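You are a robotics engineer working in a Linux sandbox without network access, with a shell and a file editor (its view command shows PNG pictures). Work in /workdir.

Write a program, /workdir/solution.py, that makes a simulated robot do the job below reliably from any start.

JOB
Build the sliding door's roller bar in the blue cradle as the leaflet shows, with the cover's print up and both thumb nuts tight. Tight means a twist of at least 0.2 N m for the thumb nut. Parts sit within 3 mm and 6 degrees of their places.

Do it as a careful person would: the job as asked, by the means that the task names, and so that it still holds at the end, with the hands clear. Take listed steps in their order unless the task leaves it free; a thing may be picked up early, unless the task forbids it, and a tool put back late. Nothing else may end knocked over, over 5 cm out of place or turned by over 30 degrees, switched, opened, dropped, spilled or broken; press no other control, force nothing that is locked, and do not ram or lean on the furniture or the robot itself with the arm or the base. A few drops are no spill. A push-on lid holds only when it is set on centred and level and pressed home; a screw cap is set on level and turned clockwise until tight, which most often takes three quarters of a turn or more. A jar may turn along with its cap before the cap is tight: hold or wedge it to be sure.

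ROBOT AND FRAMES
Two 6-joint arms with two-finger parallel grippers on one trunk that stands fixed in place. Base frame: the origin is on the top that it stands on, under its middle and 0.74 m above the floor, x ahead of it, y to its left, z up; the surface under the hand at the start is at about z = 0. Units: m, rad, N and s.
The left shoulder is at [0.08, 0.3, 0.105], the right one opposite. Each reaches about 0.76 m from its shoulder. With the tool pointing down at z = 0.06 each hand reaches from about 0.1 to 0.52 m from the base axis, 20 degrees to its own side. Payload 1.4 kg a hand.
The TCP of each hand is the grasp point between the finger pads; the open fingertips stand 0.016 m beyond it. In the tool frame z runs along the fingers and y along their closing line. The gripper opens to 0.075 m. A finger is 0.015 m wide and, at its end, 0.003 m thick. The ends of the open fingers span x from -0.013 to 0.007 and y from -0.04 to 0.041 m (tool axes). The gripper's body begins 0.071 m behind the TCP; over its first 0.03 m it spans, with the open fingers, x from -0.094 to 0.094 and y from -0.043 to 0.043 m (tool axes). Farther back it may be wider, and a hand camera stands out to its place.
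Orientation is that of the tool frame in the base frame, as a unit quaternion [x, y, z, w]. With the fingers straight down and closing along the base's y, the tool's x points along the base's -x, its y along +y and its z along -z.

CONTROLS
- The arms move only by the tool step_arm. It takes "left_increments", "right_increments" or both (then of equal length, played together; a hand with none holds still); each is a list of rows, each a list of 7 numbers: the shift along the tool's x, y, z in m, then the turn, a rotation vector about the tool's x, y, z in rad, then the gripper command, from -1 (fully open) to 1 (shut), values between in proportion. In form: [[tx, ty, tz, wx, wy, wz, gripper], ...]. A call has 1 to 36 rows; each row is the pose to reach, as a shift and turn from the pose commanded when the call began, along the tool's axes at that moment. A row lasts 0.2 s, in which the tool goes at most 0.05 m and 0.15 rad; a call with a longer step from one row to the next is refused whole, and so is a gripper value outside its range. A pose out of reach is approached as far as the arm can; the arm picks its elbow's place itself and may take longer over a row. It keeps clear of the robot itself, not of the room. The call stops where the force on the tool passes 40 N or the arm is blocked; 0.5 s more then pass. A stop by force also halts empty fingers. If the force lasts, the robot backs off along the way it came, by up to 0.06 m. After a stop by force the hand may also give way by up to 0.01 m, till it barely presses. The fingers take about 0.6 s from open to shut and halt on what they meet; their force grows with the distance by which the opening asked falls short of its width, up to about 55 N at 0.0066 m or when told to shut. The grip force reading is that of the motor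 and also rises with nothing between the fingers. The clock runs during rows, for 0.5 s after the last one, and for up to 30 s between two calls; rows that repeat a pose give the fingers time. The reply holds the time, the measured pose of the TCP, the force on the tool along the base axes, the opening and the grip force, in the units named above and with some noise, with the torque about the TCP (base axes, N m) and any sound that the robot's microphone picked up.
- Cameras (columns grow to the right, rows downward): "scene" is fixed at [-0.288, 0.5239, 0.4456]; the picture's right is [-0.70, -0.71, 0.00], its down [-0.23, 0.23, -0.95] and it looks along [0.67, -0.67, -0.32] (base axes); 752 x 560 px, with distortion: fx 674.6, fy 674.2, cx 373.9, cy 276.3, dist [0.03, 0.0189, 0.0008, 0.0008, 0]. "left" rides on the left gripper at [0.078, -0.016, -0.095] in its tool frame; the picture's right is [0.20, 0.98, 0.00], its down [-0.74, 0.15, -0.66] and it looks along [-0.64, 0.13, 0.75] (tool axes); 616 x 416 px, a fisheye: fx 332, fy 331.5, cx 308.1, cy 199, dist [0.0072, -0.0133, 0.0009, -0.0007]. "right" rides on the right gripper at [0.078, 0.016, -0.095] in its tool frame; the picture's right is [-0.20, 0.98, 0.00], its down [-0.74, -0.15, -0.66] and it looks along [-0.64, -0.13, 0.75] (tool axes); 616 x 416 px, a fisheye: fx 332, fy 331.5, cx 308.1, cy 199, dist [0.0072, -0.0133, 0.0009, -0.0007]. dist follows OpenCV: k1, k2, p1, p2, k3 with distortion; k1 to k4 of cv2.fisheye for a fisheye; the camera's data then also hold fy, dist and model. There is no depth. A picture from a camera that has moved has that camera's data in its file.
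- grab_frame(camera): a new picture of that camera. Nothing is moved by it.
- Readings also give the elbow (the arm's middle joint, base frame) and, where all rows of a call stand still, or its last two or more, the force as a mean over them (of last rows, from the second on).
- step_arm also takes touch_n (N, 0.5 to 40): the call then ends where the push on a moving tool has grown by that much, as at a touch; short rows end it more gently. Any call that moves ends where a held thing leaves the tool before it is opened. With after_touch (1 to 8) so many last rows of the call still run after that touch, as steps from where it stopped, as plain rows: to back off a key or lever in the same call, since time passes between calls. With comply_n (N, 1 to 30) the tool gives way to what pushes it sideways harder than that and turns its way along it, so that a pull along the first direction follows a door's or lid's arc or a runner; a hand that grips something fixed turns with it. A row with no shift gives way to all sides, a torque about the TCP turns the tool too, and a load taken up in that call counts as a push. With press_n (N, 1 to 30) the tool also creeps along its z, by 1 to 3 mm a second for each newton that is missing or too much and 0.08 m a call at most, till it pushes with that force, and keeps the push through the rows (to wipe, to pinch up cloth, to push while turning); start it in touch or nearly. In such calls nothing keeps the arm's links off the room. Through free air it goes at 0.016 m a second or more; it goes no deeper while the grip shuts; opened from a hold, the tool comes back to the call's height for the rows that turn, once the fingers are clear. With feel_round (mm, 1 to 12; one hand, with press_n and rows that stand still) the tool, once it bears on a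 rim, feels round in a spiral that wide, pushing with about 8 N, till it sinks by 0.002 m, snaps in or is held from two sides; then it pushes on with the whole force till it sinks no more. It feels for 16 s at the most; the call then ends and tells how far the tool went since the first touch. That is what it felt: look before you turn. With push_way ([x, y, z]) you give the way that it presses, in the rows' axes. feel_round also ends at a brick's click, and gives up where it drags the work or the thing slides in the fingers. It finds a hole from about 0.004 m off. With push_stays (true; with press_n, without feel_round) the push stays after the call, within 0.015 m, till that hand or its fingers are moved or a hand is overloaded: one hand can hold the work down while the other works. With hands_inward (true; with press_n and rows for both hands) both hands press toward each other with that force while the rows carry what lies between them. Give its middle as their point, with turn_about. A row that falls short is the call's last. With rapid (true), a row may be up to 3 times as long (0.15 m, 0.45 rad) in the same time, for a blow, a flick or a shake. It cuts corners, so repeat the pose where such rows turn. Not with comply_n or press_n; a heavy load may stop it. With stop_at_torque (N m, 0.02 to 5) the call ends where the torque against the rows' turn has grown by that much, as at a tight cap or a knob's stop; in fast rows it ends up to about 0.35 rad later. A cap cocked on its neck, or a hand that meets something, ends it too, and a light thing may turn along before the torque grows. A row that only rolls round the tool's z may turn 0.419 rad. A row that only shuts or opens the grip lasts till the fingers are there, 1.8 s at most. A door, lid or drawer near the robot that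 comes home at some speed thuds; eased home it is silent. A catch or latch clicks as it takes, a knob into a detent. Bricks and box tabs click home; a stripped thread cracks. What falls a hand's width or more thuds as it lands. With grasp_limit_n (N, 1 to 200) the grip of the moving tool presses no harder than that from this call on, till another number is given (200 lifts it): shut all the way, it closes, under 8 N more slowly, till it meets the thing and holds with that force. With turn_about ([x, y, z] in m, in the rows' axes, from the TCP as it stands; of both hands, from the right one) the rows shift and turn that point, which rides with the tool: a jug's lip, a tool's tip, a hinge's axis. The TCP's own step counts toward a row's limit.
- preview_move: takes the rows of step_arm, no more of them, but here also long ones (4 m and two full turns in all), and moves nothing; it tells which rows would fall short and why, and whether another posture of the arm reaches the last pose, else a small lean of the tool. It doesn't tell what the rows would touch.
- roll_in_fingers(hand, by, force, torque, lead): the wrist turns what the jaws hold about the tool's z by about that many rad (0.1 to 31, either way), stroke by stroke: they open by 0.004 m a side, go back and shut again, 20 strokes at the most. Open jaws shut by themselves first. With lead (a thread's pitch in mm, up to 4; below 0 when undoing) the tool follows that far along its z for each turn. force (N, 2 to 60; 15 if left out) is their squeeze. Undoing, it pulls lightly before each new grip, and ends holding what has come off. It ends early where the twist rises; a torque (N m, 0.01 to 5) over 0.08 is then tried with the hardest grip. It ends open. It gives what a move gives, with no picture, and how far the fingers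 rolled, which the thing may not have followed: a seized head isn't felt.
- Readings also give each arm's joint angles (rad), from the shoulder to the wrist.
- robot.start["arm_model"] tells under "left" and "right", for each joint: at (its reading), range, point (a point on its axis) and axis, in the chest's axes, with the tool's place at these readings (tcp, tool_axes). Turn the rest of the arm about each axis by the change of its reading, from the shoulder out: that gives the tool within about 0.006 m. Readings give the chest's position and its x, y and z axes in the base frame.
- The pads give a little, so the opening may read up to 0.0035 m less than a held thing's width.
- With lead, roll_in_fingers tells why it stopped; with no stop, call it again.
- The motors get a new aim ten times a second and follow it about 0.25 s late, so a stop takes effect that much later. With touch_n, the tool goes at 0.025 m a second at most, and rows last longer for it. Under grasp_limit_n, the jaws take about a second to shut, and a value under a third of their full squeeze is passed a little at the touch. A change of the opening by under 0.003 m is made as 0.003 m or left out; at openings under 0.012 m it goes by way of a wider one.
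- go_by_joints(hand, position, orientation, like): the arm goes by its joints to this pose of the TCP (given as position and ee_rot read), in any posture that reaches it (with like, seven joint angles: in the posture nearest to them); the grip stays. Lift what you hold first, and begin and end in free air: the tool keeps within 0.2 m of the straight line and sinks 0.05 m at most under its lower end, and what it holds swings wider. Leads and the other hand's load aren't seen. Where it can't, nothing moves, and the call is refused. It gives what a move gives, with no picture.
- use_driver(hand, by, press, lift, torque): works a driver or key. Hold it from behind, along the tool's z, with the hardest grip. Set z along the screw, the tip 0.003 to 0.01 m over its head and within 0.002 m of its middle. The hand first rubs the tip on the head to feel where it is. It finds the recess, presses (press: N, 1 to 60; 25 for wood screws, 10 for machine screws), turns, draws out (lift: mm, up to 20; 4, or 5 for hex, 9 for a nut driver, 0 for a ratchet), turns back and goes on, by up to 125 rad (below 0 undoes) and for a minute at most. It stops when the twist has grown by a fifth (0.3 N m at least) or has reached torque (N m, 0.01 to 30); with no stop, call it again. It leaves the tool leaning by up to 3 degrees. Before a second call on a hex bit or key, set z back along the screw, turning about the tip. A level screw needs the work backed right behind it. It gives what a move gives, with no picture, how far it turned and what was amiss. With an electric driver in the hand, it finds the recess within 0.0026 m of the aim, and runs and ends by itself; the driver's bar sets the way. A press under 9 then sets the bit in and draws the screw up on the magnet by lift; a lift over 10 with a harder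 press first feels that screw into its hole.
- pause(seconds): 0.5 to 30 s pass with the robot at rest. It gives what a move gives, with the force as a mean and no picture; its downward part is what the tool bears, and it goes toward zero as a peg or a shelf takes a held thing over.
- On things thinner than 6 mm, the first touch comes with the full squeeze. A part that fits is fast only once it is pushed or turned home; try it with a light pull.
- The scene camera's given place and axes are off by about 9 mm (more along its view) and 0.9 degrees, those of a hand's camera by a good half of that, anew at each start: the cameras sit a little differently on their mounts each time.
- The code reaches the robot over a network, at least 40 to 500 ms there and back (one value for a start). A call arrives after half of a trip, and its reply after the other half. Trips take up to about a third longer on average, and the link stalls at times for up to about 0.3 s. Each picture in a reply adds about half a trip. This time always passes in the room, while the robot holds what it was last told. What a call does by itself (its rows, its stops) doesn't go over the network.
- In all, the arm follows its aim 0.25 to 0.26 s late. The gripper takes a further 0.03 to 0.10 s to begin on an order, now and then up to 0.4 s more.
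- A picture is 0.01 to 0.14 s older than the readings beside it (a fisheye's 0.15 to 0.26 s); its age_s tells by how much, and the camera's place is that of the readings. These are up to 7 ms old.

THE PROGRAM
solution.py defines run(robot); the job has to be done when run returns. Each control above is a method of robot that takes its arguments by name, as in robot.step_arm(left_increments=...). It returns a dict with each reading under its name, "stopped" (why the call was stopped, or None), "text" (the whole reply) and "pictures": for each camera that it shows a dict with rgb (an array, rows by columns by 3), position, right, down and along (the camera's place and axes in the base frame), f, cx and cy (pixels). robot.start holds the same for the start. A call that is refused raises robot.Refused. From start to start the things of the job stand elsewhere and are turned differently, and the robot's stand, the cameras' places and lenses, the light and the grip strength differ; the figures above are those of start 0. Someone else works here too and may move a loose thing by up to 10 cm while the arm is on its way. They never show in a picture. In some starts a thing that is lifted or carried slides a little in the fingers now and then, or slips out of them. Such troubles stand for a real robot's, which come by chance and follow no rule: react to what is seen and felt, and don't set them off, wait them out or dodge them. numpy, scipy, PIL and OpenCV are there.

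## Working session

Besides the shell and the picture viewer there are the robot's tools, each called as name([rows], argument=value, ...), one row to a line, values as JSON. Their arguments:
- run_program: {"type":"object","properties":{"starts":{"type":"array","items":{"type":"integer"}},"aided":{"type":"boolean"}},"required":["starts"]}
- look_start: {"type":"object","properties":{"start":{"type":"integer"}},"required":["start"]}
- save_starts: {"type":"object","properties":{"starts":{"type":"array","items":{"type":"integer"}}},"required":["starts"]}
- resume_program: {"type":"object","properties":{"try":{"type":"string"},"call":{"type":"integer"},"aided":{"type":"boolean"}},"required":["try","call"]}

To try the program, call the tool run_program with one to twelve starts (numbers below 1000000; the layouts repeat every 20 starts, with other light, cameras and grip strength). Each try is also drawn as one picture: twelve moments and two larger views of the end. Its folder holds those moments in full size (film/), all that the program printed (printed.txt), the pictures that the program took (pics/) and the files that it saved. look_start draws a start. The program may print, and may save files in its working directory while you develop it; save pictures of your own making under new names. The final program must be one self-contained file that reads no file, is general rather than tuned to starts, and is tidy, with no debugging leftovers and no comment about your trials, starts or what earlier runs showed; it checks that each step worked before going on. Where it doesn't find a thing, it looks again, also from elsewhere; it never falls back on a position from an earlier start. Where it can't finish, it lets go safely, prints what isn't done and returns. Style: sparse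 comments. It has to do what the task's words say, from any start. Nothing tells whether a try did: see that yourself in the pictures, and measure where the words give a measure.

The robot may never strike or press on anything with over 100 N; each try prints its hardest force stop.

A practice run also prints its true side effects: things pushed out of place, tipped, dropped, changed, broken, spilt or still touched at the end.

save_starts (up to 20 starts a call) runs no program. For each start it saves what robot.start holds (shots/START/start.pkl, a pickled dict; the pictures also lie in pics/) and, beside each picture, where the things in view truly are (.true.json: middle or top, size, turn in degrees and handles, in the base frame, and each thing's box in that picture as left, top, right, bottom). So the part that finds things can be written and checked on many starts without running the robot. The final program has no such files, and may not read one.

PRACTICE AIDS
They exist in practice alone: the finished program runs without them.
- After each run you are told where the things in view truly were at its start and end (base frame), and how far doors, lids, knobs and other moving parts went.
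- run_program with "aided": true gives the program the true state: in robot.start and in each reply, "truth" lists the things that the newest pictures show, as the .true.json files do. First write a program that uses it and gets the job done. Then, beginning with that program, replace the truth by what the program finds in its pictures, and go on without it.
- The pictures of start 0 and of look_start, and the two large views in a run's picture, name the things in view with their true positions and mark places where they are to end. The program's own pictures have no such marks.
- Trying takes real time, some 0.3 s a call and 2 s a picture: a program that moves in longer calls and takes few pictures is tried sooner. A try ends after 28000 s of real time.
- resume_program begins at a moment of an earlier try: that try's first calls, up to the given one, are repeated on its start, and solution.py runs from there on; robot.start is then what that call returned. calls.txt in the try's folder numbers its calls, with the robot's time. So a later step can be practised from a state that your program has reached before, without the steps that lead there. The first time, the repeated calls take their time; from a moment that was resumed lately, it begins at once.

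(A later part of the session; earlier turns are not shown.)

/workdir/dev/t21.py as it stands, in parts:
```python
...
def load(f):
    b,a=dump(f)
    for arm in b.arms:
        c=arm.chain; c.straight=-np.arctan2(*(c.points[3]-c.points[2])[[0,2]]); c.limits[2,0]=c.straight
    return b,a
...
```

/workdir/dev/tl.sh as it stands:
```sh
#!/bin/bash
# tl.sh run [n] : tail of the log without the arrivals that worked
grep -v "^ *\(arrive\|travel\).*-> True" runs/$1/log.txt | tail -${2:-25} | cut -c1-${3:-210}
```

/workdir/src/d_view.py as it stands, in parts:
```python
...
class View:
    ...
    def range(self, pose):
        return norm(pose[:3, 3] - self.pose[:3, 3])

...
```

```bash
cd /workdir; dev/tl.sh 015_start18 200 330 | grep -v "look [LR].*slid\|^ *-> True $" | cut -c1-420
```

```text
resumed /workdir/runs/014_start18/dump_209_fit.pkl
[0 #0] fit spacer@[-75  12]
  plan spacer@[-75  12] -> (2.77 spacer[432 261   0] L 4 T[430 261  21] None) pitch 18 width 14
  look L -> {spacer:1.00} #3 jump [ 0.2 -0.2  0.   0.   0.1 -0.1]
  plan spacer@[-75  12] -> (2.58 spacer[432 262   0] L 4 T[430 262  21] None) pitch 18 width 14
  [497 #3] grasp (2.58 spacer[432 262   0] L 4 T[430 262  21] None)
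    -> spacer(held) width 12.6
  [504 #6] insert L spacer@[-75  12]
    hover [ 0.1 -0.1 35.9  0.1 -0.7  0. ]
    down [-0.4  0.6 -0.6  0.1  0.  -0. ] None
    refound [-6.5 -0.   0.4 -0.  15.  -0. ] 0
    looked [ 1.1 -0.   1.6  0.1 14.9 -0. ]
    look L -> {plate:0.75 cradle:0.61 spacer:1.00} #17 jump [-0.   1.7  0.3 -0.   0.1 -0.1]
    released [-0.1 -0.1 -0.1  0.4 -1.2  0. ] 1
[530 #17] fit spacer@[75 12]
  plan spacer@[75 12] -> (4.18 spacer[337 132   0] R 4 T[336 129  21] None) pitch 18 width 14
  look R -> {spacer:1.00 buffer:1.00} #21 jump [ 0.2 -0.4  0.1  0.1  0.  -0. ]
  plan spacer@[75 12] -> (3.99 spacer[337 131   0] R 4 T[336 129  21] None) pitch 18 width 14
  [549 #21] grasp (3.99 spacer[337 131   0] R 4 T[336 129  21] None)
    -> spacer(held) width 12.2
  [556 #24] insert R spacer@[75 12]
    hover [-0.5  0.  33.7  0.1 -0.1  0. ]
    down [ 0.6 -1.2  0.1 -0.2 -0.   0. ] None
    refound [-5.3  0.   0.2 -0.   7.  -0. ] 0
    looked [ 1.3  1.6  1.3 -6.2  3.5  0.2]
    look R -> {plate:0.73 cradle:0.78 spacer:0.93} #35 jump [ 0.5 -0.2 -0.1  0.   0.1  0. ]
    released [ 0.2 -0.2 -0.1  1.1 -1.2  0. ] 0.931
[581 #35] fit guide@[0 0]
  plan guide@[0 0] -> (2.3 guide[ 481 -131    0] R 2 T[ 481 -131   20] None) pitch 0 width 32
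  look R -> {guide:1.00 cradle:1.00 plate:0.98} #38 jump [ 0.1  0.6 -0.9 -0.2  0.1  0. ]
  plan guide@[0 0] -> (5.14 guide[ 481 -131    0] R 2 T[ 481 -131   20] None) pitch 0 width 32
  [591 #38] grasp (5.14 guide[ 481 -131    0] R 2 T[ 481 -131   20] None)
    -> guide(held) width 31.1
  [598 #41] insert R guide@[0 0]
    hover [-0.9  0.5 13.5  0.  -0.1  0.1]
    down [ 0.3  0.1 -0.4  0.  -0.1  0.2] None
    looked [ 0.1 -0.1 -0.6  0.1 -0.1  0.3]
    look R -> {plate:0.73 cradle:0.61 guide:1.00} #52 jump [-0.   0.2  0.   0.1 -0.1 -0.1]
    released [ 0.1 -0.  -0.6  0.6 -0.3  0.2] 1
[620 #52] fit buffer@[-142    0]
  plan buffer@[-142    0] -> (1.77 buffer[282 141   0] L 2 T[282 140  20] None) pitch 0 width 38
  look L -> {buffer:1.00 buffer:1.00 cradle:0.86} #56 jump [ 0.4 -0.7  0.   0.1  0.2  0.1]
  plan buffer@[-142    0] -> (1.52 buffer[281 141   0] L 2 T[282 140  20] None) pitch 0 width 38
  [634 #56] grasp (1.52 buffer[281 141   0] L 2 T[282 140  20] None)
    -> buffer(held) width 37.4
  [648 #61] insert L buffer@[-142    0]
    hover [-0.3 -0.5 14.5 -0.2 -0.2 -0.1]
    down [ 0.5 -0.6 -0.1 -0.3  0.1  0.1] None
    looked [ 0.1  0.2  0.1 -0.2 -0.   0. ]
    look L -> {buffer:0.96 wheel:0.98 plate:0.95} #72 jump [-0.   0.3 -0.1 -0.1  0.  -0. ]
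    released [ 0.1  0.2  0.  -0.   0.1 -0.2] 0.958
[669 #72] fit buffer@[142   0]
  plan buffer@[142   0] -> (4.64 buffer[127 173   0] R 0 T[131 171  21] None) pitch -20 width 38
  look R -> {buffer:1.00} #76 jump [-0.6 -0.1 -0.2  0.1  0.   0.1]
  plan buffer@[142   0] -> (4.42 buffer[127 173   0] R 0 T[130 171  21] None) pitch -20 width 38
  [687 #76] grasp (4.42 buffer[127 173   0] R 0 T[130 171  21] None)
    -> buffer(held) width 37.4
  [694 #79] insert R buffer@[142   0]
    hover [ 0.5  0.2 13.4  0.1 -0.2 -0.1]
    down [-0.3  0.5  0.2 -0.  -0.1  0.1] None
    looked [0.1 0.7 0.2 0.  0.1 0.2]
    look R -> {buffer:0.92 wheel:1.00 plate:0.96} #91 jump [-0.3  0.7 -0.2 -0.2 -0.1 -0. ]
    released [-0.   0.4  0.3 -0.6  0.6  0.3] 0.921
[717 #91] fit cover@[0 0]
  plan cover@[0 0] -> (5.36 cover[ 492 -375   14] R 13 T[ 492 -375   27] None) pitch 0 width 46
  look R -> {cover:1.00 buffer:1.00 wheel:1.00} #94 jump [-0.7  1.   0.4 -0.3 -0.1 -0.2]
  plan cover@[0 0] -> (5.06 cover[ 492 -375   14] R 13 T[ 492 -374   27] None) pitch 0 width 46
  [728 #94] grasp (5.06 cover[ 492 -375   14] R 13 T[ 492 -374   27] None)
    -> cover(held) width 45.1
  [736 #97] insert R cover@[0 0]
    hover [ 0.2 -0.4 18.1 -0.3 -0.  -0.2]
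    down [ 0.6 -0.1  0.1  0.1 -0.1  0.5] None
    looked [ 0.4 -0.2  0.3  0.2 -0.   0.5]
    look R -> {cover:0.96 cradle:1.00 guide:1.00} #108 jump [-0.4 -0.4  0.1  0.1 -0.1 -0. ]
    released [-0.2 -0.1  0.5 -0.2 -0.1  0.4] 0.965
[756 #108] fit nut@[-75  12]
  plan nut@[-75  12] -> (1.69 nut[ 406 -234    0] R 2 T[ 407 -234   20] None) pitch 0 width 26
  look R -> {cover:1.00 cradle:1.00 nut:0.93} #110 jump [ 0.5 -0.6 -0.   0.1  0.1  0. ]
  plan nut@[-75  12] -> (1.65 nut[ 406 -234    0] R 2 T[ 407 -234   20] None) pitch 0 width 26
  [762 #110] grasp (1.65 nut[ 406 -234    0] R 2 T[ 407 -234   20] None)
    -> nut(held) width 25.5
  [769 #113] insert R nut@[-75  12]
    hover [ 0.9  0.4 15.   0.2 -0.1  0. ]
    down [-0.1 -0.3  5.7 -0.2 -0.1 -0. ] None
    looked [ 0.  -0.1  5.7 -0.1 -0.1  0. ]
    #120 roll_in_fingers {'hand': 'right', 'by': 31, 'force': 20, 'torque': 0.3, 'lead': 1.0} F [2.7, 2.0, 0.1] w 0.0255 | fingers rolled: 0.576 / strokes: 4 / stopped: the arm has no room for the strokes
    rolled [ 6.7  7.9 -2.7 -0.5 -2.3 -0. ]
    #122 roll_in_fingers {'hand': 'right', 'by': 31, 'force': 20, 'torque': 0.3, 'lead': 1.0} F [3.1, 0.9, 2.4] w 0.0255 | fingers rolled: 0.052 / strokes: 3 / stopped: the arm has no room for the strokes
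    rolled [ 6.6  6.8 -3.1 -1.1 -2.2 -0. ]
    #124 roll_in_fingers {'hand': 'right', 'by': 31, 'force': 20, 'torque': 0.3, 'lead': 1.0} F [3.4, 2.0, 1.2] w 0.0255 | fingers rolled: 0.052 / strokes: 3 / stopped: the arm has no room for the strokes
    rolled [ 9.  10.4 -3.1 -1.4 -1.6 -0. ]
    #126 roll_in_fingers {'hand': 'right', 'by': 31, 'force': 20, 'torque': 0.3, 'lead': 1.0} F [2.0, 1.3, 1.6] w 0.0255 | fingers rolled: 0.052 / strokes: 3 / stopped: the arm has no room for the strokes
    rolled [10.2 11.5 -3.3 -2.3 -1.8 -0. ]
    #128 roll_in_fingers {'hand': 'right', 'by': 31, 'force': 20, 'torque': 0.3, 'lead': 1.0} F [2.3, -1.1, 1.8] w 0.0215 | fingers rolled: 0.052 / strokes: 3 / stopped: the arm has no room for the strokes
    rolled [14.8 15.1 -3.  -2.7 -2.  -0. ]
    look R -> {cover:0.35 plate:0.11 cradle:0.90} #135 jump [ 1.1 -0.7  0.   0.1  0.1 -0.4]
    released [ 0.8 -0.1  4.8  0.9 -0.4  0. ] 0.933
[926 #135] fit nut@[75 12]
  plan nut@[75 12] -> (1.52 nut[ 313 -559    0] R 2 T[ 313 -559   20] None) pitch 0 width 26
  look R -> {nut:0.97} #138 jump [ 0.2 -0.5  0.1  0.1  0.1  0.4]
  plan nut@[75 12] -> (1.3 nut[ 312 -559    0] R 2 T[ 313 -560   21] None) pitch 0 width 26
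  [935 #138] grasp (1.3 nut[ 312 -559    0] R 2 T[ 313 -560   21] None)
    -> nut(held) width 25.9
  [946 #142] insert R nut@[75 12]
    hover [-1.4 -0.5 13.  -0.1  0.7  0. ]
    hover [-0.9 -1.5 15.3 -0.6  0.3  0. ]
    hover [-1.5 -1.4 14.1 -0.3  0.3  0. ]
    #151 step_arm {'touch_n': 12} F [0.7, 0.0, 3.9] w 0.0259 | stopped in row 14 (right hand): the force on the tool changed by as much as was asked; the commanded pose now lies on the row's line, as far along as the tool got
    down [-0.3 -0.8  5.7 -0.2 -0.2 -0. ] stopped in row 14 (right hand): the force on the tool changed by as much as was asked; the commanded pose now lies on the row's line, as far along as the tool got
    looked [ 0.4 -0.3  5.8 -0.4 -0.1 -0. ]
    #155 roll_in_fingers {'hand': 'right', 'by': 31, 'force': 20, 'torque': 0.3, 'lead': 1.0} F [3.6, 0.3, -0.5] w 0.0263 | fingers rolled: 4.154 / strokes: 6 / stopped: the arm has no room for the strokes
    rolled [15.2 -3.4  3.7 -0.1  1.1  0. ]
    #157 roll_in_fingers {'hand': 'right', 'by': 31, 'force': 20, 'torque': 0.3, 'lead': 1.0} F [2.4, 1.4, 0.6] w 0.0263 | fingers rolled: 0.052 / strokes: 3 / stopped: the arm has no room for the strokes
    rolled [18.  -7.8 -3.5 -1.3  2.2  0. ]
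    #159 roll_in_fingers {'hand': 'right', 'by': 31, 'force': 20, 'torque': 0.3, 'lead': 1.0} F [2.8, 0.7, 1.2] w 0.0263 | fingers rolled: 0.314 / strokes: 3 / stopped: the arm has no room for the strokes
    rolled [ 13.9 -12.7  -5.4   0.4   3.2  -0. ]
    #161 roll_in_fingers {'hand': 'right', 'by': 31, 'force': 20, 'torque': 0.3, 'lead': 1.0} F [2.1, 0.3, 2.5] w 0.0255 | fingers rolled: 0.052 / strokes: 3 / stopped: the arm has no room for the strokes
    rolled [16.1 -4.4 -3.8 -0.4  2.9  0. ]
    #163 roll_in_fingers {'hand': 'right', 'by': 31, 'force': 20, 'torque': 0.3, 'lead': 1.0} F [2.5, -0.4, 0.9] w 0.0751 | fingers rolled: 5.376 / strokes: 3
    rolled [15.7 -6.7  2.2 -0.1  3.7  0. ]
    look R -> {cover:0.88 plate:0.97 cradle:0.91} #170 jump [ 0.2 -0.1 -0.3 -0.   0.1 -0.2]
    released [ 0.1 -0.4  3.4 -0.8 -1.4 -0. ] 0.967
```

View /workdir/runs/015_start18/film.png

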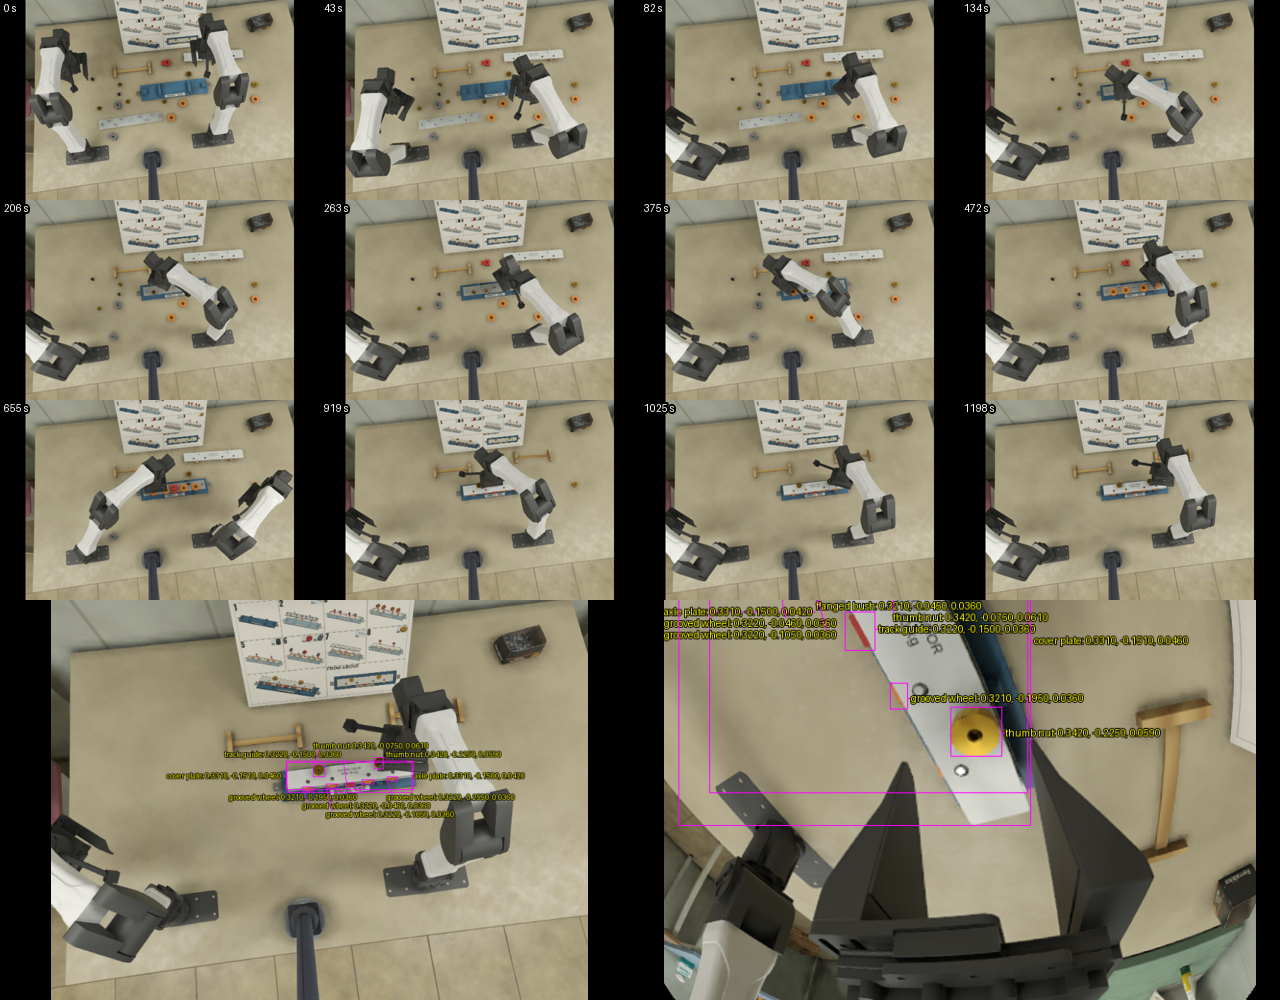

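```bash
cd /workdir && cat > dev/nut.py <<'E'
import sys,pickle,numpy as np
np.set_printoptions(precision=2,suppress=True,linewidth=200)
L=pickle.load(open(sys.argv[1]+'/log.pkl','rb')); side=sys.argv[2]
for i in range(int(sys.argv[3]),min(int(sys.argv[4])+1,len(L))):
    n,k,d=L[i]
    nuts=[(np.array(t['middle'])*1e3,[v for a,v in t.items() if 'turn' in a]) for t in d.get('truth') or [] if 'nut' in t.get('name',t.get('what',''))] if n=='grab_frame' else ''
    if n=='grab_frame': print(i,'   ',' '.join('%s %s'%x for x in nuts if x[0][2]>30))
    else: print(i,'%.0f'%d['time'],n[:4],len(k.get(side+'_increments',[])),np.array(d[side+'_position'])*1e3,'q6 %.2f'%d[side+'_joint angles'][6],'F',d[side+'_wrist_force'],'T',d[side+'_ft_torque'],'w',d[side+'_grip_width'],d[side+'_gripper_force'],(d['stopped'] or '')[:50])
E
python3 - <<'E'
import pickle
L=pickle.load(open('/workdir/runs/015_start18/log.pkl','rb'))
print([t for t in L[121][2]['truth']][-1]); print(L[120][2]['text']); print(L[163][2]['text'][-600:])
E
python3 dev/nut.py runs/015_start18 right 115 170
```

```text
{'name': 'thumb nut', 'centre': [0.342, -0.075, 0.061], 'size': [0.026, 0.026, 0.014], 'yaw': 0.0, 'tilt': 0, 'foot_top_z': [0.054, 0.068]}
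time: 812.7
left_position: [0.1606, 0.4198, 0.1415]
left_ee_rot: [-0.423, 0.906, 0.003, 0.003]
left_wrist_force: [1.1, 1.1, 1.4]
left_ft_torque: [0.07, 0.0, -0.05]
left_grip_width: 0.0681
left_gripper_force: 0.1
left_joint angles: [-0.869, -0.279, 0.0, 1.998, 1.414, 1.574, 0.003]
left_elbow: [0.026, 0.26, 0.359]
right_position: [0.3402, -0.0814, 0.0652]
right_ee_rot: [0.685, 0.726, -0.035, -0.047]
right_wrist_force: [2.7, 2.0, 0.1]
right_ft_torque: [-0.02, 0.02, 0.12]
right_grip_width: 0.0255
right_gripper_force: 16.8
right_joint angles: [0.518, 0.339, 0.0, 1.676, 1.22, 1.501, 2.026]
right_elbow: [0.1531, -0.2469, 0.3541]
chest position: [-0.0001, 0.0, 0.1049]
chest axes: [[1.0, 0.0, 0.0], [0.0, 1.0, 0.0], [0.0, 0.0, 1.0]]
fingers rolled: 0.576
strokes: 4
stopped: the arm has no room for the strokes
r_force: 0.1
left_joint angles: [-0.869, -0.279, 0.0, 1.998, 1.414, 1.574, 0.003]
left_elbow: [0.026, 0.26, 0.359]
right_position: [0.3428, -0.2241, 0.073]
right_ee_rot: [0.77, 0.634, -0.005, -0.072]
right_wrist_force: [2.5, -0.4, 0.9]
right_mean force: [2.99, 0.03, 0.78]
right_ft_torque: [0.04, 0.03, 0.03]
right_grip_width: 0.0751
right_gripper_force: 0.0
right_joint angles: [0.052, 0.124, 0.0, 1.925, 1.185, 1.461, 1.81]
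right_elbow: [0.1131, -0.2969, 0.3671]
chest position: [-0.0001, 0.0, 0.1049]
chest axes: [[1.0, 0.0, 0.0], [0.0, 1.0, 0.0], [0.0, 0.0, 1.0]]
fingers rolled: 5.376
strokes: 3Traceback (most recent call last):
  File "/workdir/dev/nut.py", line 6, in <module>
    nuts=[(np.array(t['middle'])*1e3,[v for a,v in t.items() if 'turn' in a]) for t in d.get('truth') or [] if 'nut' in t.get('name',t.get('what',''))] if n=='grab_frame' else ''
                    ~^^^^^^^^^^
KeyError: 'middle'
```

```bash
cd /workdir && sed -i "s/(np.array(t\['middle'\])\*1e3,\[v for a,v in t.items() if 'turn' in a\])/(np.array(t['centre'])*1e3,[t['yaw'],t['tilt']])/" dev/nut.py && python3 dev/nut.py runs/015_start18 right 115 170 | cut -c1-170
```

```text
115     [341. -75.  82.] [23.0, 1]
116 781 step 12 [340.3 -77.7  85. ] q6 1.02 F [-0.4, -1.0, 0.8] T [0.03, 0.0, -0.02] w 0.0255 58.8 
117     [342. -75.  70.] [23.0, 1]
118 785 step 15 [339.6 -76.7  75.7] q6 1.02 F [4.2, 0.5, 10.2] T [-0.2, 0.07, 0.02] w 0.0255 59.4 
119     [342. -75.  61.] [24.0, 0]
120 813 roll 0 [340.2 -81.4  65.2] q6 2.03 F [2.7, 2.0, 0.1] T [-0.02, 0.02, 0.12] w 0.0255 16.8 the arm has no room for the strokes
121     [342. -75.  61.] [0.0, 0]
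122 840 roll 0 [339.9 -81.   65. ] q6 2.03 F [3.1, 0.9, 2.4] T [-0.03, 0.01, 0.07] w 0.0255 16.6 the arm has no room for the strokes
123     [342. -74.  61.] [0.0, 0]
124 866 roll 0 [340.5 -83.9  64.9] q6 2.03 F [3.4, 2.0, 1.2] T [-0.04, 0.02, 0.14] w 0.0255 16.5 the arm has no room for the strokes
125     [341. -74.  61.] [0.0, 0]
126 892 roll 0 [340.7 -84.8  65. ] q6 2.03 F [2.0, 1.3, 1.6] T [-0.01, -0.05, 0.08] w 0.0255 15.9 the arm has no room for the strokes
127     [342. -74.  61.] [0.0, 0]
128 919 roll 0 [340.2 -89.2  65.3] q6 2.03 F [2.3, -1.1, 1.8] T [0.09, -0.14, 0.15] w 0.0215 16.9 the arm has no room for the strokes
129     [342. -74.  61.] [2.0, 0]
130 920 go_b 0 [343.  -94.7  66.6] q6 2.03 F [-0.3, 0.4, 0.4] T [0.03, -0.01, -0.01] w 0.0 45.3 stopped (right hand): the held thing left the tool
131 921 step 2 [344.1 -96.5  66.6] q6 2.03 F [-0.1, 0.8, -0.4] T [0.05, -0.03, -0.02] w 0.0 45.1 
132 922 step 2 [343.9 -96.8  66.5] q6 2.02 F [0.3, 1.4, -1.0] T [0.03, 0.01, 0.03] w 0.0389 0.0 
133 925 step 9 [342.8 -97.4 106.4] q6 2.02 F [-1.3, 0.3, -1.3] T [0.08, -0.04, 0.03] w 0.0389 0.0 
134 926 step 2 [343.2 -97.2 108.2] q6 2.02 F [-0.6, -1.3, -2.3] T [0.06, -0.05, 0.02] w 0.0559 0.1 
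135     [341. -74.  61.] [41.0, 0]
136 934 step 36 [ 304.  -558.3   65.6] q6 0.19 F [-1.6, -0.3, 1.3] T [0.02, -0.01, 0.05] w 0.0559 0.0 
137 935 step 2 [ 304.  -558.3   65.6] q6 0.19 F [-0.3, 0.0, 1.6] T [0.04, -0.01, 0.04] w 0.0559 0.1 
138     [341. -74.  61.] [41.0, 0]
139 939 step 14 [ 306.5 -556.5   27.3] q6 0.18 F [0.6, -0.1, 1.4] T [0.06, -0.04, 0.01] w 0.0389 0.2 
140 942 step 13 [ 306.5 -555.3   24.6] q6 0.18 F [-0.2, -0.3, 1.5] T [0.06, 0.01, 0.01] w 0.0389 0.1 
141 944 step 2 [ 306.5 -555.3   24.4] q6 0.18 F [-1.5, 0.1, 2.9] T [0.04, 0.0, 0.0] w 0.0259 59.0 
142 946 step 8 [ 308.7 -556.9   56.1] q6 0.19 F [-0.4, -0.3, -2.7] T [0.0, -0.01, 0.02] w 0.0259 59.0 
143 953 step 33 [ 341.4 -225.1   93.8] q6 0.17 F [0.1, -0.2, 0.5] T [0.02, 0.05, 0.01] w 0.0259 59.4 
144     [341. -74.  61.] [41.0, 0]
145 957 step 12 [ 341.5 -225.3   83.4] q6 0.17 F [-0.1, -0.1, 1.0] T [0.04, 0.04, 0.06] w 0.0259 58.7 
146     [341. -74.  61.] [41.0, 0]
147 960 step 13 [ 342.3 -225.4   85.7] q6 0.17 F [1.0, 0.6, 1.6] T [0.03, 0.04, 0.03] w 0.0259 59.5 
148     [341. -74.  61.] [41.0, 0]
149 964 step 13 [ 341.9 -225.6   84.7] q6 0.17 F [0.3, -0.3, 0.5] T [-0.02, 0.07, -0.01] w 0.0259 59.0 
150     [341. -74.  61.] [41.0, 0]
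151 968 step 14 [ 341.6 -224.7   76.5] q6 0.17 F [0.7, 0.0, 3.9] T [0.01, 0.02, 0.0] w 0.0259 59.1 stopped in row 14 (right hand): the force on the t
152 968 go_b 0 [ 341.6 -224.8   76.5] q6 0.17 F [0.3, -1.2, 2.8] T [0.06, -0.05, 0.0] w 0.0259 58.9 
153 970 step 2 [ 341.3 -224.2   76.7] q6 0.17 F [0.7, -1.8, 1.4] T [0.08, -0.05, -0.05] w 0.0259 59.4 
154     [342. -75.  61.] [41.0, 0]
155 1026 roll 0 [ 340.5 -223.7   73. ] q6 2.04 F [3.6, 0.3, -0.5] T [-0.06, 0.01, 0.09] w 0.0263 17.4 the arm has no room for the strokes
156     [342. -75.  61.] [40.0, 0]
157 1052 roll 0 [ 339.2 -227.    66.3] q6 2.04 F [2.4, 1.4, 0.6] T [-0.04, -0.04, 0.09] w 0.0263 16.6 the arm has no room for the strokes
158     [342. -75.  61.] [40.0, 0]
159 1080 roll 0 [ 342.3 -226.3   66.2] q6 1.54 F [2.8, 0.7, 1.2] T [0.02, -0.1, 0.06] w 0.0263 17.1 the arm has no room for the strokes
160     [343. -75.  61.] [40.0, 0]
161 1117 roll 0 [ 341.  -224.4   66.1] q6 2.03 F [2.1, 0.3, 2.5] T [-0.08, -0.15, 0.04] w 0.0255 15.8 the arm has no room for the strokes
162     [343. -75.  61.] [41.0, 1]
163 1191 roll 0 [ 342.8 -224.1   73. ] q6 1.81 F [2.5, -0.4, 0.9] T [0.04, 0.03, 0.03] w 0.0751 0.0 
164     [342. -75.  61.] [40.0, 0]
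165 1192 go_b 0 [ 342.6 -223.9   73.1] q6 1.81 F [0.5, -0.2, 0.2] T [0.0, 0.02, -0.01] w 0.0751 0.0 
166 1193 step 2 [ 341.9 -223.    73.1] q6 1.81 F [1.4, -0.7, 0.6] T [-0.08, -0.07, 0.03] w 0.0259 58.5 
167 1195 step 2 [ 341.9 -223.1   73.1] q6 1.81 F [1.6, -0.4, 1.2] T [0.0, 0.01, -0.01] w 0.0389 0.0 
168 1197 step 9 [ 340.8 -219.6  110.7] q6 1.81 F [-1.0, -1.2, -1.8] T [-0.07, -0.06, 0.05] w 0.0389 0.0 
169 1198 step 2 [ 340.9 -218.4  111.7] q6 1.81 F [-0.3, -1.3, -2.2] T [-0.01, -0.01, 0.06] w 0.0559 0.0 
170     [342. -75.  61.] [40.0, 0]
```

```bash
cd /workdir && cat src/f_world.py; grep -n "look [LR].*slid" runs/015_start18/log.txt | head -8 | cut -c1-170; sed -n '316,319p' runs/015_start18/calls.txt
```

```text
# ---------------------------------------------------------------- what is known

UPRIGHT = np.array([0, 0, 0.1 * MM, 0.002, 0.002, 0])
KINDS_OF = {colour: [kind for kind in SMALL if SHAPES[kind].colour == colour]
            for colour in (BRASS, ORANGE, RED, BLACK, GREY)}


class Thing:
    """Its pose is in the base frame or, while an arm holds it, in that arm's tool frame."""

    def __init__(self, kind, pose, shape=None, holder=None):
        self.kind, self.pose, self.shape, self.holder = kind, pose, shape or SHAPES[kind], holder
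        self.at, self.fitted, self.sightings, self.nearest = None, False, 0, np.inf
        self.setbacks = collections.Counter()

    def placed(self):
        return self.holder.hand() @ self.pose if self.holder else self.pose

    def turn_at(self, goal):
        """The turn, of those that leave its shape the same, that takes the goal nearest to its pose."""
        yaw, step = yaw_of(inv(goal) @ self.placed()), 2 * np.pi / (self.shape.turns or 1e6)
        return flat(0, 0, 0, step * round(yaw / step))

    def miss(self, goal):
        return offset(inv(goal @ self.turn_at(goal)) @ self.placed())


class Estimate:
    """One Kalman filter over both arms' errors and the poses of all things."""

    def __init__(self, arms):
        self.arms, self.things = arms, []
        self.cov = np.diag(np.tile(ERROR_SPREAD, 2) ** 2)
        for k, arm in enumerate(arms):
            arm.at = np.arange(36) + 36 * k

    def all(self, *kinds):
        return [thing for thing in self.things if thing.kind in kinds]

    def add(self, thing, spread):
        thing.at = len(self.cov) + np.arange(6)
        self.things.append(thing)
        self.cov = np.pad(self.cov, (0, 6))
        self.loosen(thing, spread)
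        return thing

    def forget(self, thing):
        self.cov = np.delete(np.delete(self.cov, thing.at, 0), thing.at, 1)
        self.things.remove(thing)
        for k, other in enumerate(self.things):
            other.at = 72 + 6 * k + np.arange(6)

    def loosen(self, thing, spread):
        """The spread is along and about the thing's axes, or the tool's if it is held."""
        axes = np.kron(np.eye(2), thing.pose[:3, :3].T if thing.holder else np.eye(3)) * spread
        self.cov[np.ix_(thing.at, thing.at)] += axes @ axes.T

    def shift(self, change):
        for arm in self.arms:
            arm.errors = arm.errors + change[arm.at]
        for thing in self.things:
            thing.pose = thing.pose @ nudge(change[thing.at])

    def update(self, measure, rounds):
        """Iterated update; measure(round) yields (slope, information, gradient) for each piece of evidence."""
        total = np.zeros(len(self.cov))
        for setting in rounds:
            information, gradient = np.zeros_like(self.cov), np.zeros_like(total)
            for slope, weight, pull in measure(setting):
                used = np.nonzero(slope.any(0))[0]
                information[np.ix_(used, used)] += slope[:, used].T @ weight @ slope[:, used]
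                gradient += slope.T @ pull
            system = np.eye(len(total)) + self.cov @ information
            step = -np.linalg.solve(system, self.cov @ gradient + total)
            self.shift(step)
            total += step
        self.cov = np.linalg.solve(system, self.cov)
        self.cov = (self.cov + self.cov.T) / 2

    def travelled(self, arm, q):
        """The joints' play is less and less the same as the arm moves on."""
        keep, at = 0.98 * np.exp(-norm(q - arm.noted) / 0.5), arm.at[PLAY]
        arm.errors[PLAY] *= keep
        arm.noted = q
        self.cov[at] *= keep
        self.cov[:, at] *= keep
        self.cov[at, at] += (1 - keep ** 2) * ERROR_SPREAD[PLAY] ** 2

    def hand_over(self, thing, arm, taken):
        """Moves a thing's pose from the base frame into the tool frame, or back."""
        self.travelled(arm, arm.q)
        within = inv(arm.hand()) @ thing.pose if taken else thing.pose
        link = np.eye(len(self.cov))
        link[np.ix_(thing.at, arm.at)] = adjoint(inv(within)) @ arm.slope(arm.q, arm.q - arm.aim) * (-1 if taken else 1)
        self.cov = link @ self.cov @ link.T
        thing.pose, thing.holder, arm.held = (within, arm, thing) if taken else (arm.hand() @ within, None, None)

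    def squeeze(self, thing, grip):
        """The fingers centre what they hold and square it to themselves."""
        centre, across = apply(grip, PAD), grip[:3, 1]
        if not thing.shape.turns:
            across = unit(thing.pose[1, :3] * [1, 1, 0])
        self.loosen(thing, [0.3 * MM, 5 * MM, 0.2 * MM, 0.05, 0.01, 0.1])

        def measure(_):
            axes, slope = thing.pose[:3, :3], np.zeros((3, len(self.cov)))
            slope[0, thing.at] = np.r_[axes[1], -axes[1] @ skew(centre)]
            slope[1:, thing.at[3:]] = -axes[::2] @ skew(across)
            weight = np.diag(np.array([0.15 * MM, 0.01, 0.01]) ** -2)
            yield slope, weight, weight @ np.r_[apply(thing.pose, centre)[1], axes[::2] @ across]

        self.update(measure, range(2))

    def tie(self, thing, base, seat, spread):
        """Takes in that a thing sits at this place on its base."""
        slope = np.zeros((6, len(self.cov)))
        slope[:, thing.at], slope[:, base.at] = np.eye(6), -adjoint(inv(seat))
        weight = np.diag(np.r_[np.ones(5), thing.shape.turns > 0] / np.square(spread))
        self.update(lambda _: [(slope, weight, weight @ offset(inv(base.pose @ seat) @ thing.pose))], range(3))

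    def sights(self, view, things):
        """Each thing's pose in the camera's frame, and how that follows the state."""
        arm, mount = view.arm, view.arm.mount()
        view.pose = arm.hand_at(view.q, view.slack) @ mount
        moving = adjoint(inv(mount)) @ arm.slope(view.q, view.slack)
        for thing in things:
            pose = inv(mount if thing.holder else view.pose) @ thing.pose
            slope, back = np.zeros((6, len(self.cov))), -adjoint(inv(pose))
            if not thing.holder:
                slope[:, arm.at] = back @ moving
            slope[:, arm.at[MOUNT]] = back
            if thing.at is not None:
                slope[:, thing.at] = np.eye(6)
            yield pose, slope

    def spots(self, view, things):
        """The things' middles in the picture, and how those follow the state."""
        pixels, slopes = np.zeros((len(things), 2)), np.zeros((len(things), 2, len(self.cov)))
        for k, (pose, slope) in enumerate(self.sights(view, things)):
            pixel, local = view.slope(pose, things[k].shape.middle[None])
            pixels[k], slopes[k] = pixel[0], local[0] @ slope
        return pixels, slopes

    def pair(self, view, blobs):
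        """The largest set of (thing, blob) pairs that agree with one camera pose."""
        things = [t for t in self.all(*SMALL) if not t.holder]
        pixels, slopes = self.spots(view, things)
        areas = [view.outline(t.shape, view.sees(t.pose)).area for t in things]
        options = np.array([(i, j) for i, t in enumerate(things) for j, b in enumerate(blobs)
                            if b.colour == t.shape.colour and 0.68 < b.area / areas[i] < 1.4
                            and norm(b.middle - pixels[i]) < 120]).reshape(-1, 2)
        if not len(options):
            return []
        slopes = slopes[options[:, 0]].reshape(2 * len(options), -1)
        noise = np.repeat([1.0 + 0.06 * blobs[j].area ** 0.5 for j in options[:, 1]], 2)
        start = np.array([blobs[j].middle - pixels[i] for i, j in options]), slopes @ self.cov @ slopes.T
        rows = np.arange(len(noise)).reshape(-1, 2)
        best = 0, []
        for first in range(len(options)):
            miss, spread = start[0], start[1] + np.diag(noise ** 2)
            free, chosen, score = np.ones(len(options), bool), [], 0
            while free.any():
                own = inv(spread[rows[:, :, None], rows[:, None]] + 1e-6 * np.eye(2))
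                cost = np.where(free, np.einsum("ni,nij,nj->n", miss, own, miss), np.inf)
                k = cost.argmin() if chosen else first
                if cost[k] > 13:
                    break
                gain = spread[:, rows[k]] @ own[k]
                miss, spread = miss - (gain @ miss[k]).reshape(-1, 2), spread - gain @ spread[rows[k]]
                free &= (options != options[k]).all(1)
                chosen.append(k)
                score += 16 - cost[k]
            best = max(best, (score, chosen))
        return [(things[i], blobs[j]) for i, j in options[best[1]]]

    def centre_on(self, view, pairs):
        def measure(_):
            for (_, blob), pixel, slope in zip(pairs, *self.spots(view, [thing for thing, _ in pairs])):
                weight = (1.0 + 0.06 * blob.area ** 0.5) ** -2
                yield slope, weight * np.eye(2), weight * (pixel - blob.middle)

        self.update(measure, range(2))
        list(self.sights(view, []))

    def blockers(self, view):
        things = [t for t in self.things if t.holder in (None, view.arm)]
        return view.gripper() + [(t.shape, pose) for t, (pose, _) in zip(things, self.sights(view, things))]

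    @staticmethod
    def in_sight(view, shape, pose, points, blockers):
        """Which of a shape's points are in the picture and not behind something else."""
        seen = apply(pose, points)
        pixels = view.project(seen)
        clear = (pixels > 4).all(1) & (pixels < view.corner - 4).all(1)
        for other, place in blockers:
            middle = apply(place, other.middle)
            near = clear & (norm(np.cross(unit(seen), middle)) < other.radius + 2 * MM)
            if near.any() and not (other is shape and np.allclose(place, pose, atol=1e-4)):
                back = inv(place)
                targets = apply(back, seen[near])
                within = other.entry(back[:3, 3], targets, 0.7 * MM)
                clear[near] = (within > 1 - 1.5 * MM / norm(seen[near]))
        return clear

    def visible_edges(self, view, shape, pose, blockers):
        index, outline = shape.edges(inv(pose)[:3, 3])
        clear = self.in_sight(view, shape, pose, shape.points[index], blockers)
        clear &= norm(np.cross(unit(apply(pose, shape.points[index])), shape.along[index] @ pose[:3, :3].T)) > 0.3
        return index[clear], outline[clear]

    @staticmethod
    def match(view, image, shape, pose, index, reach):
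        """For edge points: the miss in pixels, its slope, the contrast, and the sign of an outward miss."""
        pixels, slope = view.slope(pose, shape.points[index])
        normals = unit((slope[..., :3] @ shape.along[index][..., None])[..., 0])[:, ::-1] * [1, -1]
        miss, contrast = view.find_edges(image, pixels, normals, reach)
        slope = (normals[..., None] * slope).sum(1)
        return -miss, slope, contrast, normals, np.sign((slope[:, :3] * (shape.one + shape.two)[index]).sum(1))

    def trace(self, view, things, reaches):
        """Fits the things' edges to the picture. Gives for each the share of its outline that was found."""
        image, edges, found = view.rgb.astype(np.float32), {}, {}

        def measure(reach):
            if reach in (reaches[0], reaches[-2]):
                blockers = self.blockers(view)
                for thing, (pose, _) in zip(things, self.sights(view, things)):
                    edges[thing] = self.visible_edges(view, thing.shape, pose, blockers)
            for thing, (pose, chain) in zip(things, self.sights(view, things)):
                index, outline = edges[thing]
                if reach > 2 or thing.kind == "finger":
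                    index, outline = index[outline], outline[outline]
                if outline.sum() < 8:
                    continue
                miss, slope, contrast, normals, outward = self.match(view, image, thing.shape, pose, index, reach)
                found[thing] = ((abs(miss) < 1) & (contrast > 2))[outline].mean()
                weight = np.clip((contrast - 1.5) / 5, 0, 1) / (1 + (miss / (0.3 * reach)) ** 2) ** 2 / 0.5 ** 2
                if reach <= 2 and found[thing] < 0.4:
                    continue
                # All edges of a thing share a small shift and a swelling.
                slope = np.c_[slope, normals, outward * outline]
                full = slope.T @ (np.c_[slope, miss] * weight[:, None])
                full[6:, 6:9] += np.diag(np.array([0.2, 0.2, 0.3]) ** -2)
                full = full[:6] - full[:6, 6:9] @ np.linalg.solve(full[6:, 6:9], full[6:])
                yield chain, full[:, :6], full[:, 9]

        self.update(measure, reaches)
        list(self.sights(view, []))
        return found

    def refind(self, view, thing, poses, spread):
        """Fits a thing afresh from each of these poses and keeps the best. Gives the share of its outline."""
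        trial, fits = copy.copy(self), []
        for thing.pose in poses:
            trial.cov = np.zeros_like(self.cov)
            trial.loosen(thing, spread)
            fits.append((trial.trace(view, [thing], [14, 9, 5, 3, 2, 1.5]).get(thing, 0), thing.pose))
        thing.pose = max(fits, key=lambda fit: fit[0])[1]
        self.loosen(thing, spread)
        return self.trace(view, [thing], [3, 2, 1.5]).get(thing, 0)

    def fit_mount(self, views):
        """Finds the camera's place on the hand from the fingers, which stay dark in all pictures."""
        view = copy.copy(views[0])
        lightest = np.max([v.rgb.mean(2) for v in views], 0)
        dark = np.percentile(lightest[view.hidden()], 15)
        view.rgb = np.dstack([3 * np.clip(lightest, dark + 20, dark + 80)] * 3)
        fingers = [Thing("finger", frame(Y * side * view.width / 2), shape, view.arm) for side, shape in FINGERS.items()]
        return self.trace(view, fingers, [30, 30, 24, 18, 12, 8, 5, 3, 2, 1.5])
13:    look L -> {spacer:1.00 plate:0.82 cradle:0.89} #8 jump [-0.4 -0.5 -0.  -0.  -0.1  0.1] slid [-0.3  0.  -0.3 -0.  -0.6  0. ]
15:    look L -> {spacer:0.88 plate:0.83 cradle:0.76} #10 jump [ 0.3  0.2 -0.   0.   0.1 -0.1] slid [ 0.1 -0.  -0.1 -0.  -0.6  0. ]
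18:    look L -> {plate:0.85 cradle:0.56 wheel:1.00} #12 jump [-0.5 -0.6 -0.4  0.  -0.1  0.1] slid [ 0. -0. -0.  0. -0. -0.]
36:    look R -> {spacer:1.00 plate:0.83 cradle:0.92} #26 jump [ 0.1 -0.1  0.1  0.   0.1  0. ] slid [-0.5 -0.  -0.3  0.  -1.  -0. ]
38:    look R -> {spacer:1.00 plate:0.82 cradle:0.79} #28 jump [-0.  -0.1 -0.1  0.  -0.   0.1] slid [-0.   0.  -0.  -0.  -0.5  0. ]
41:    look R -> {plate:0.91 cradle:0.73 wheel:1.00} #30 jump [-0.3  0.8  0.1 -0.1  0.  -0.1] slid [-0. -0.  0.  0. -0. -0.]
58:    look R -> {guide:1.00 plate:0.74 cradle:0.64} #43 jump [-0.1  0.   0.5  0.1 -0.  -0. ] slid [ 0.4  0.   0.2 -0.1  0.2  0.1]
60:    look R -> {guide:1.00 plate:0.75 cradle:0.55} #45 jump [-0.3 -0.2 -0.2 -0.1 -0.   0.1] slid [ 0.1  0.  -0.1 -0.  -0.1  0. ]
316 756.9 s step_arm
317 757.0 s grab_frame
318 762.6 s step_arm
319 762.8 s grab_frame
```

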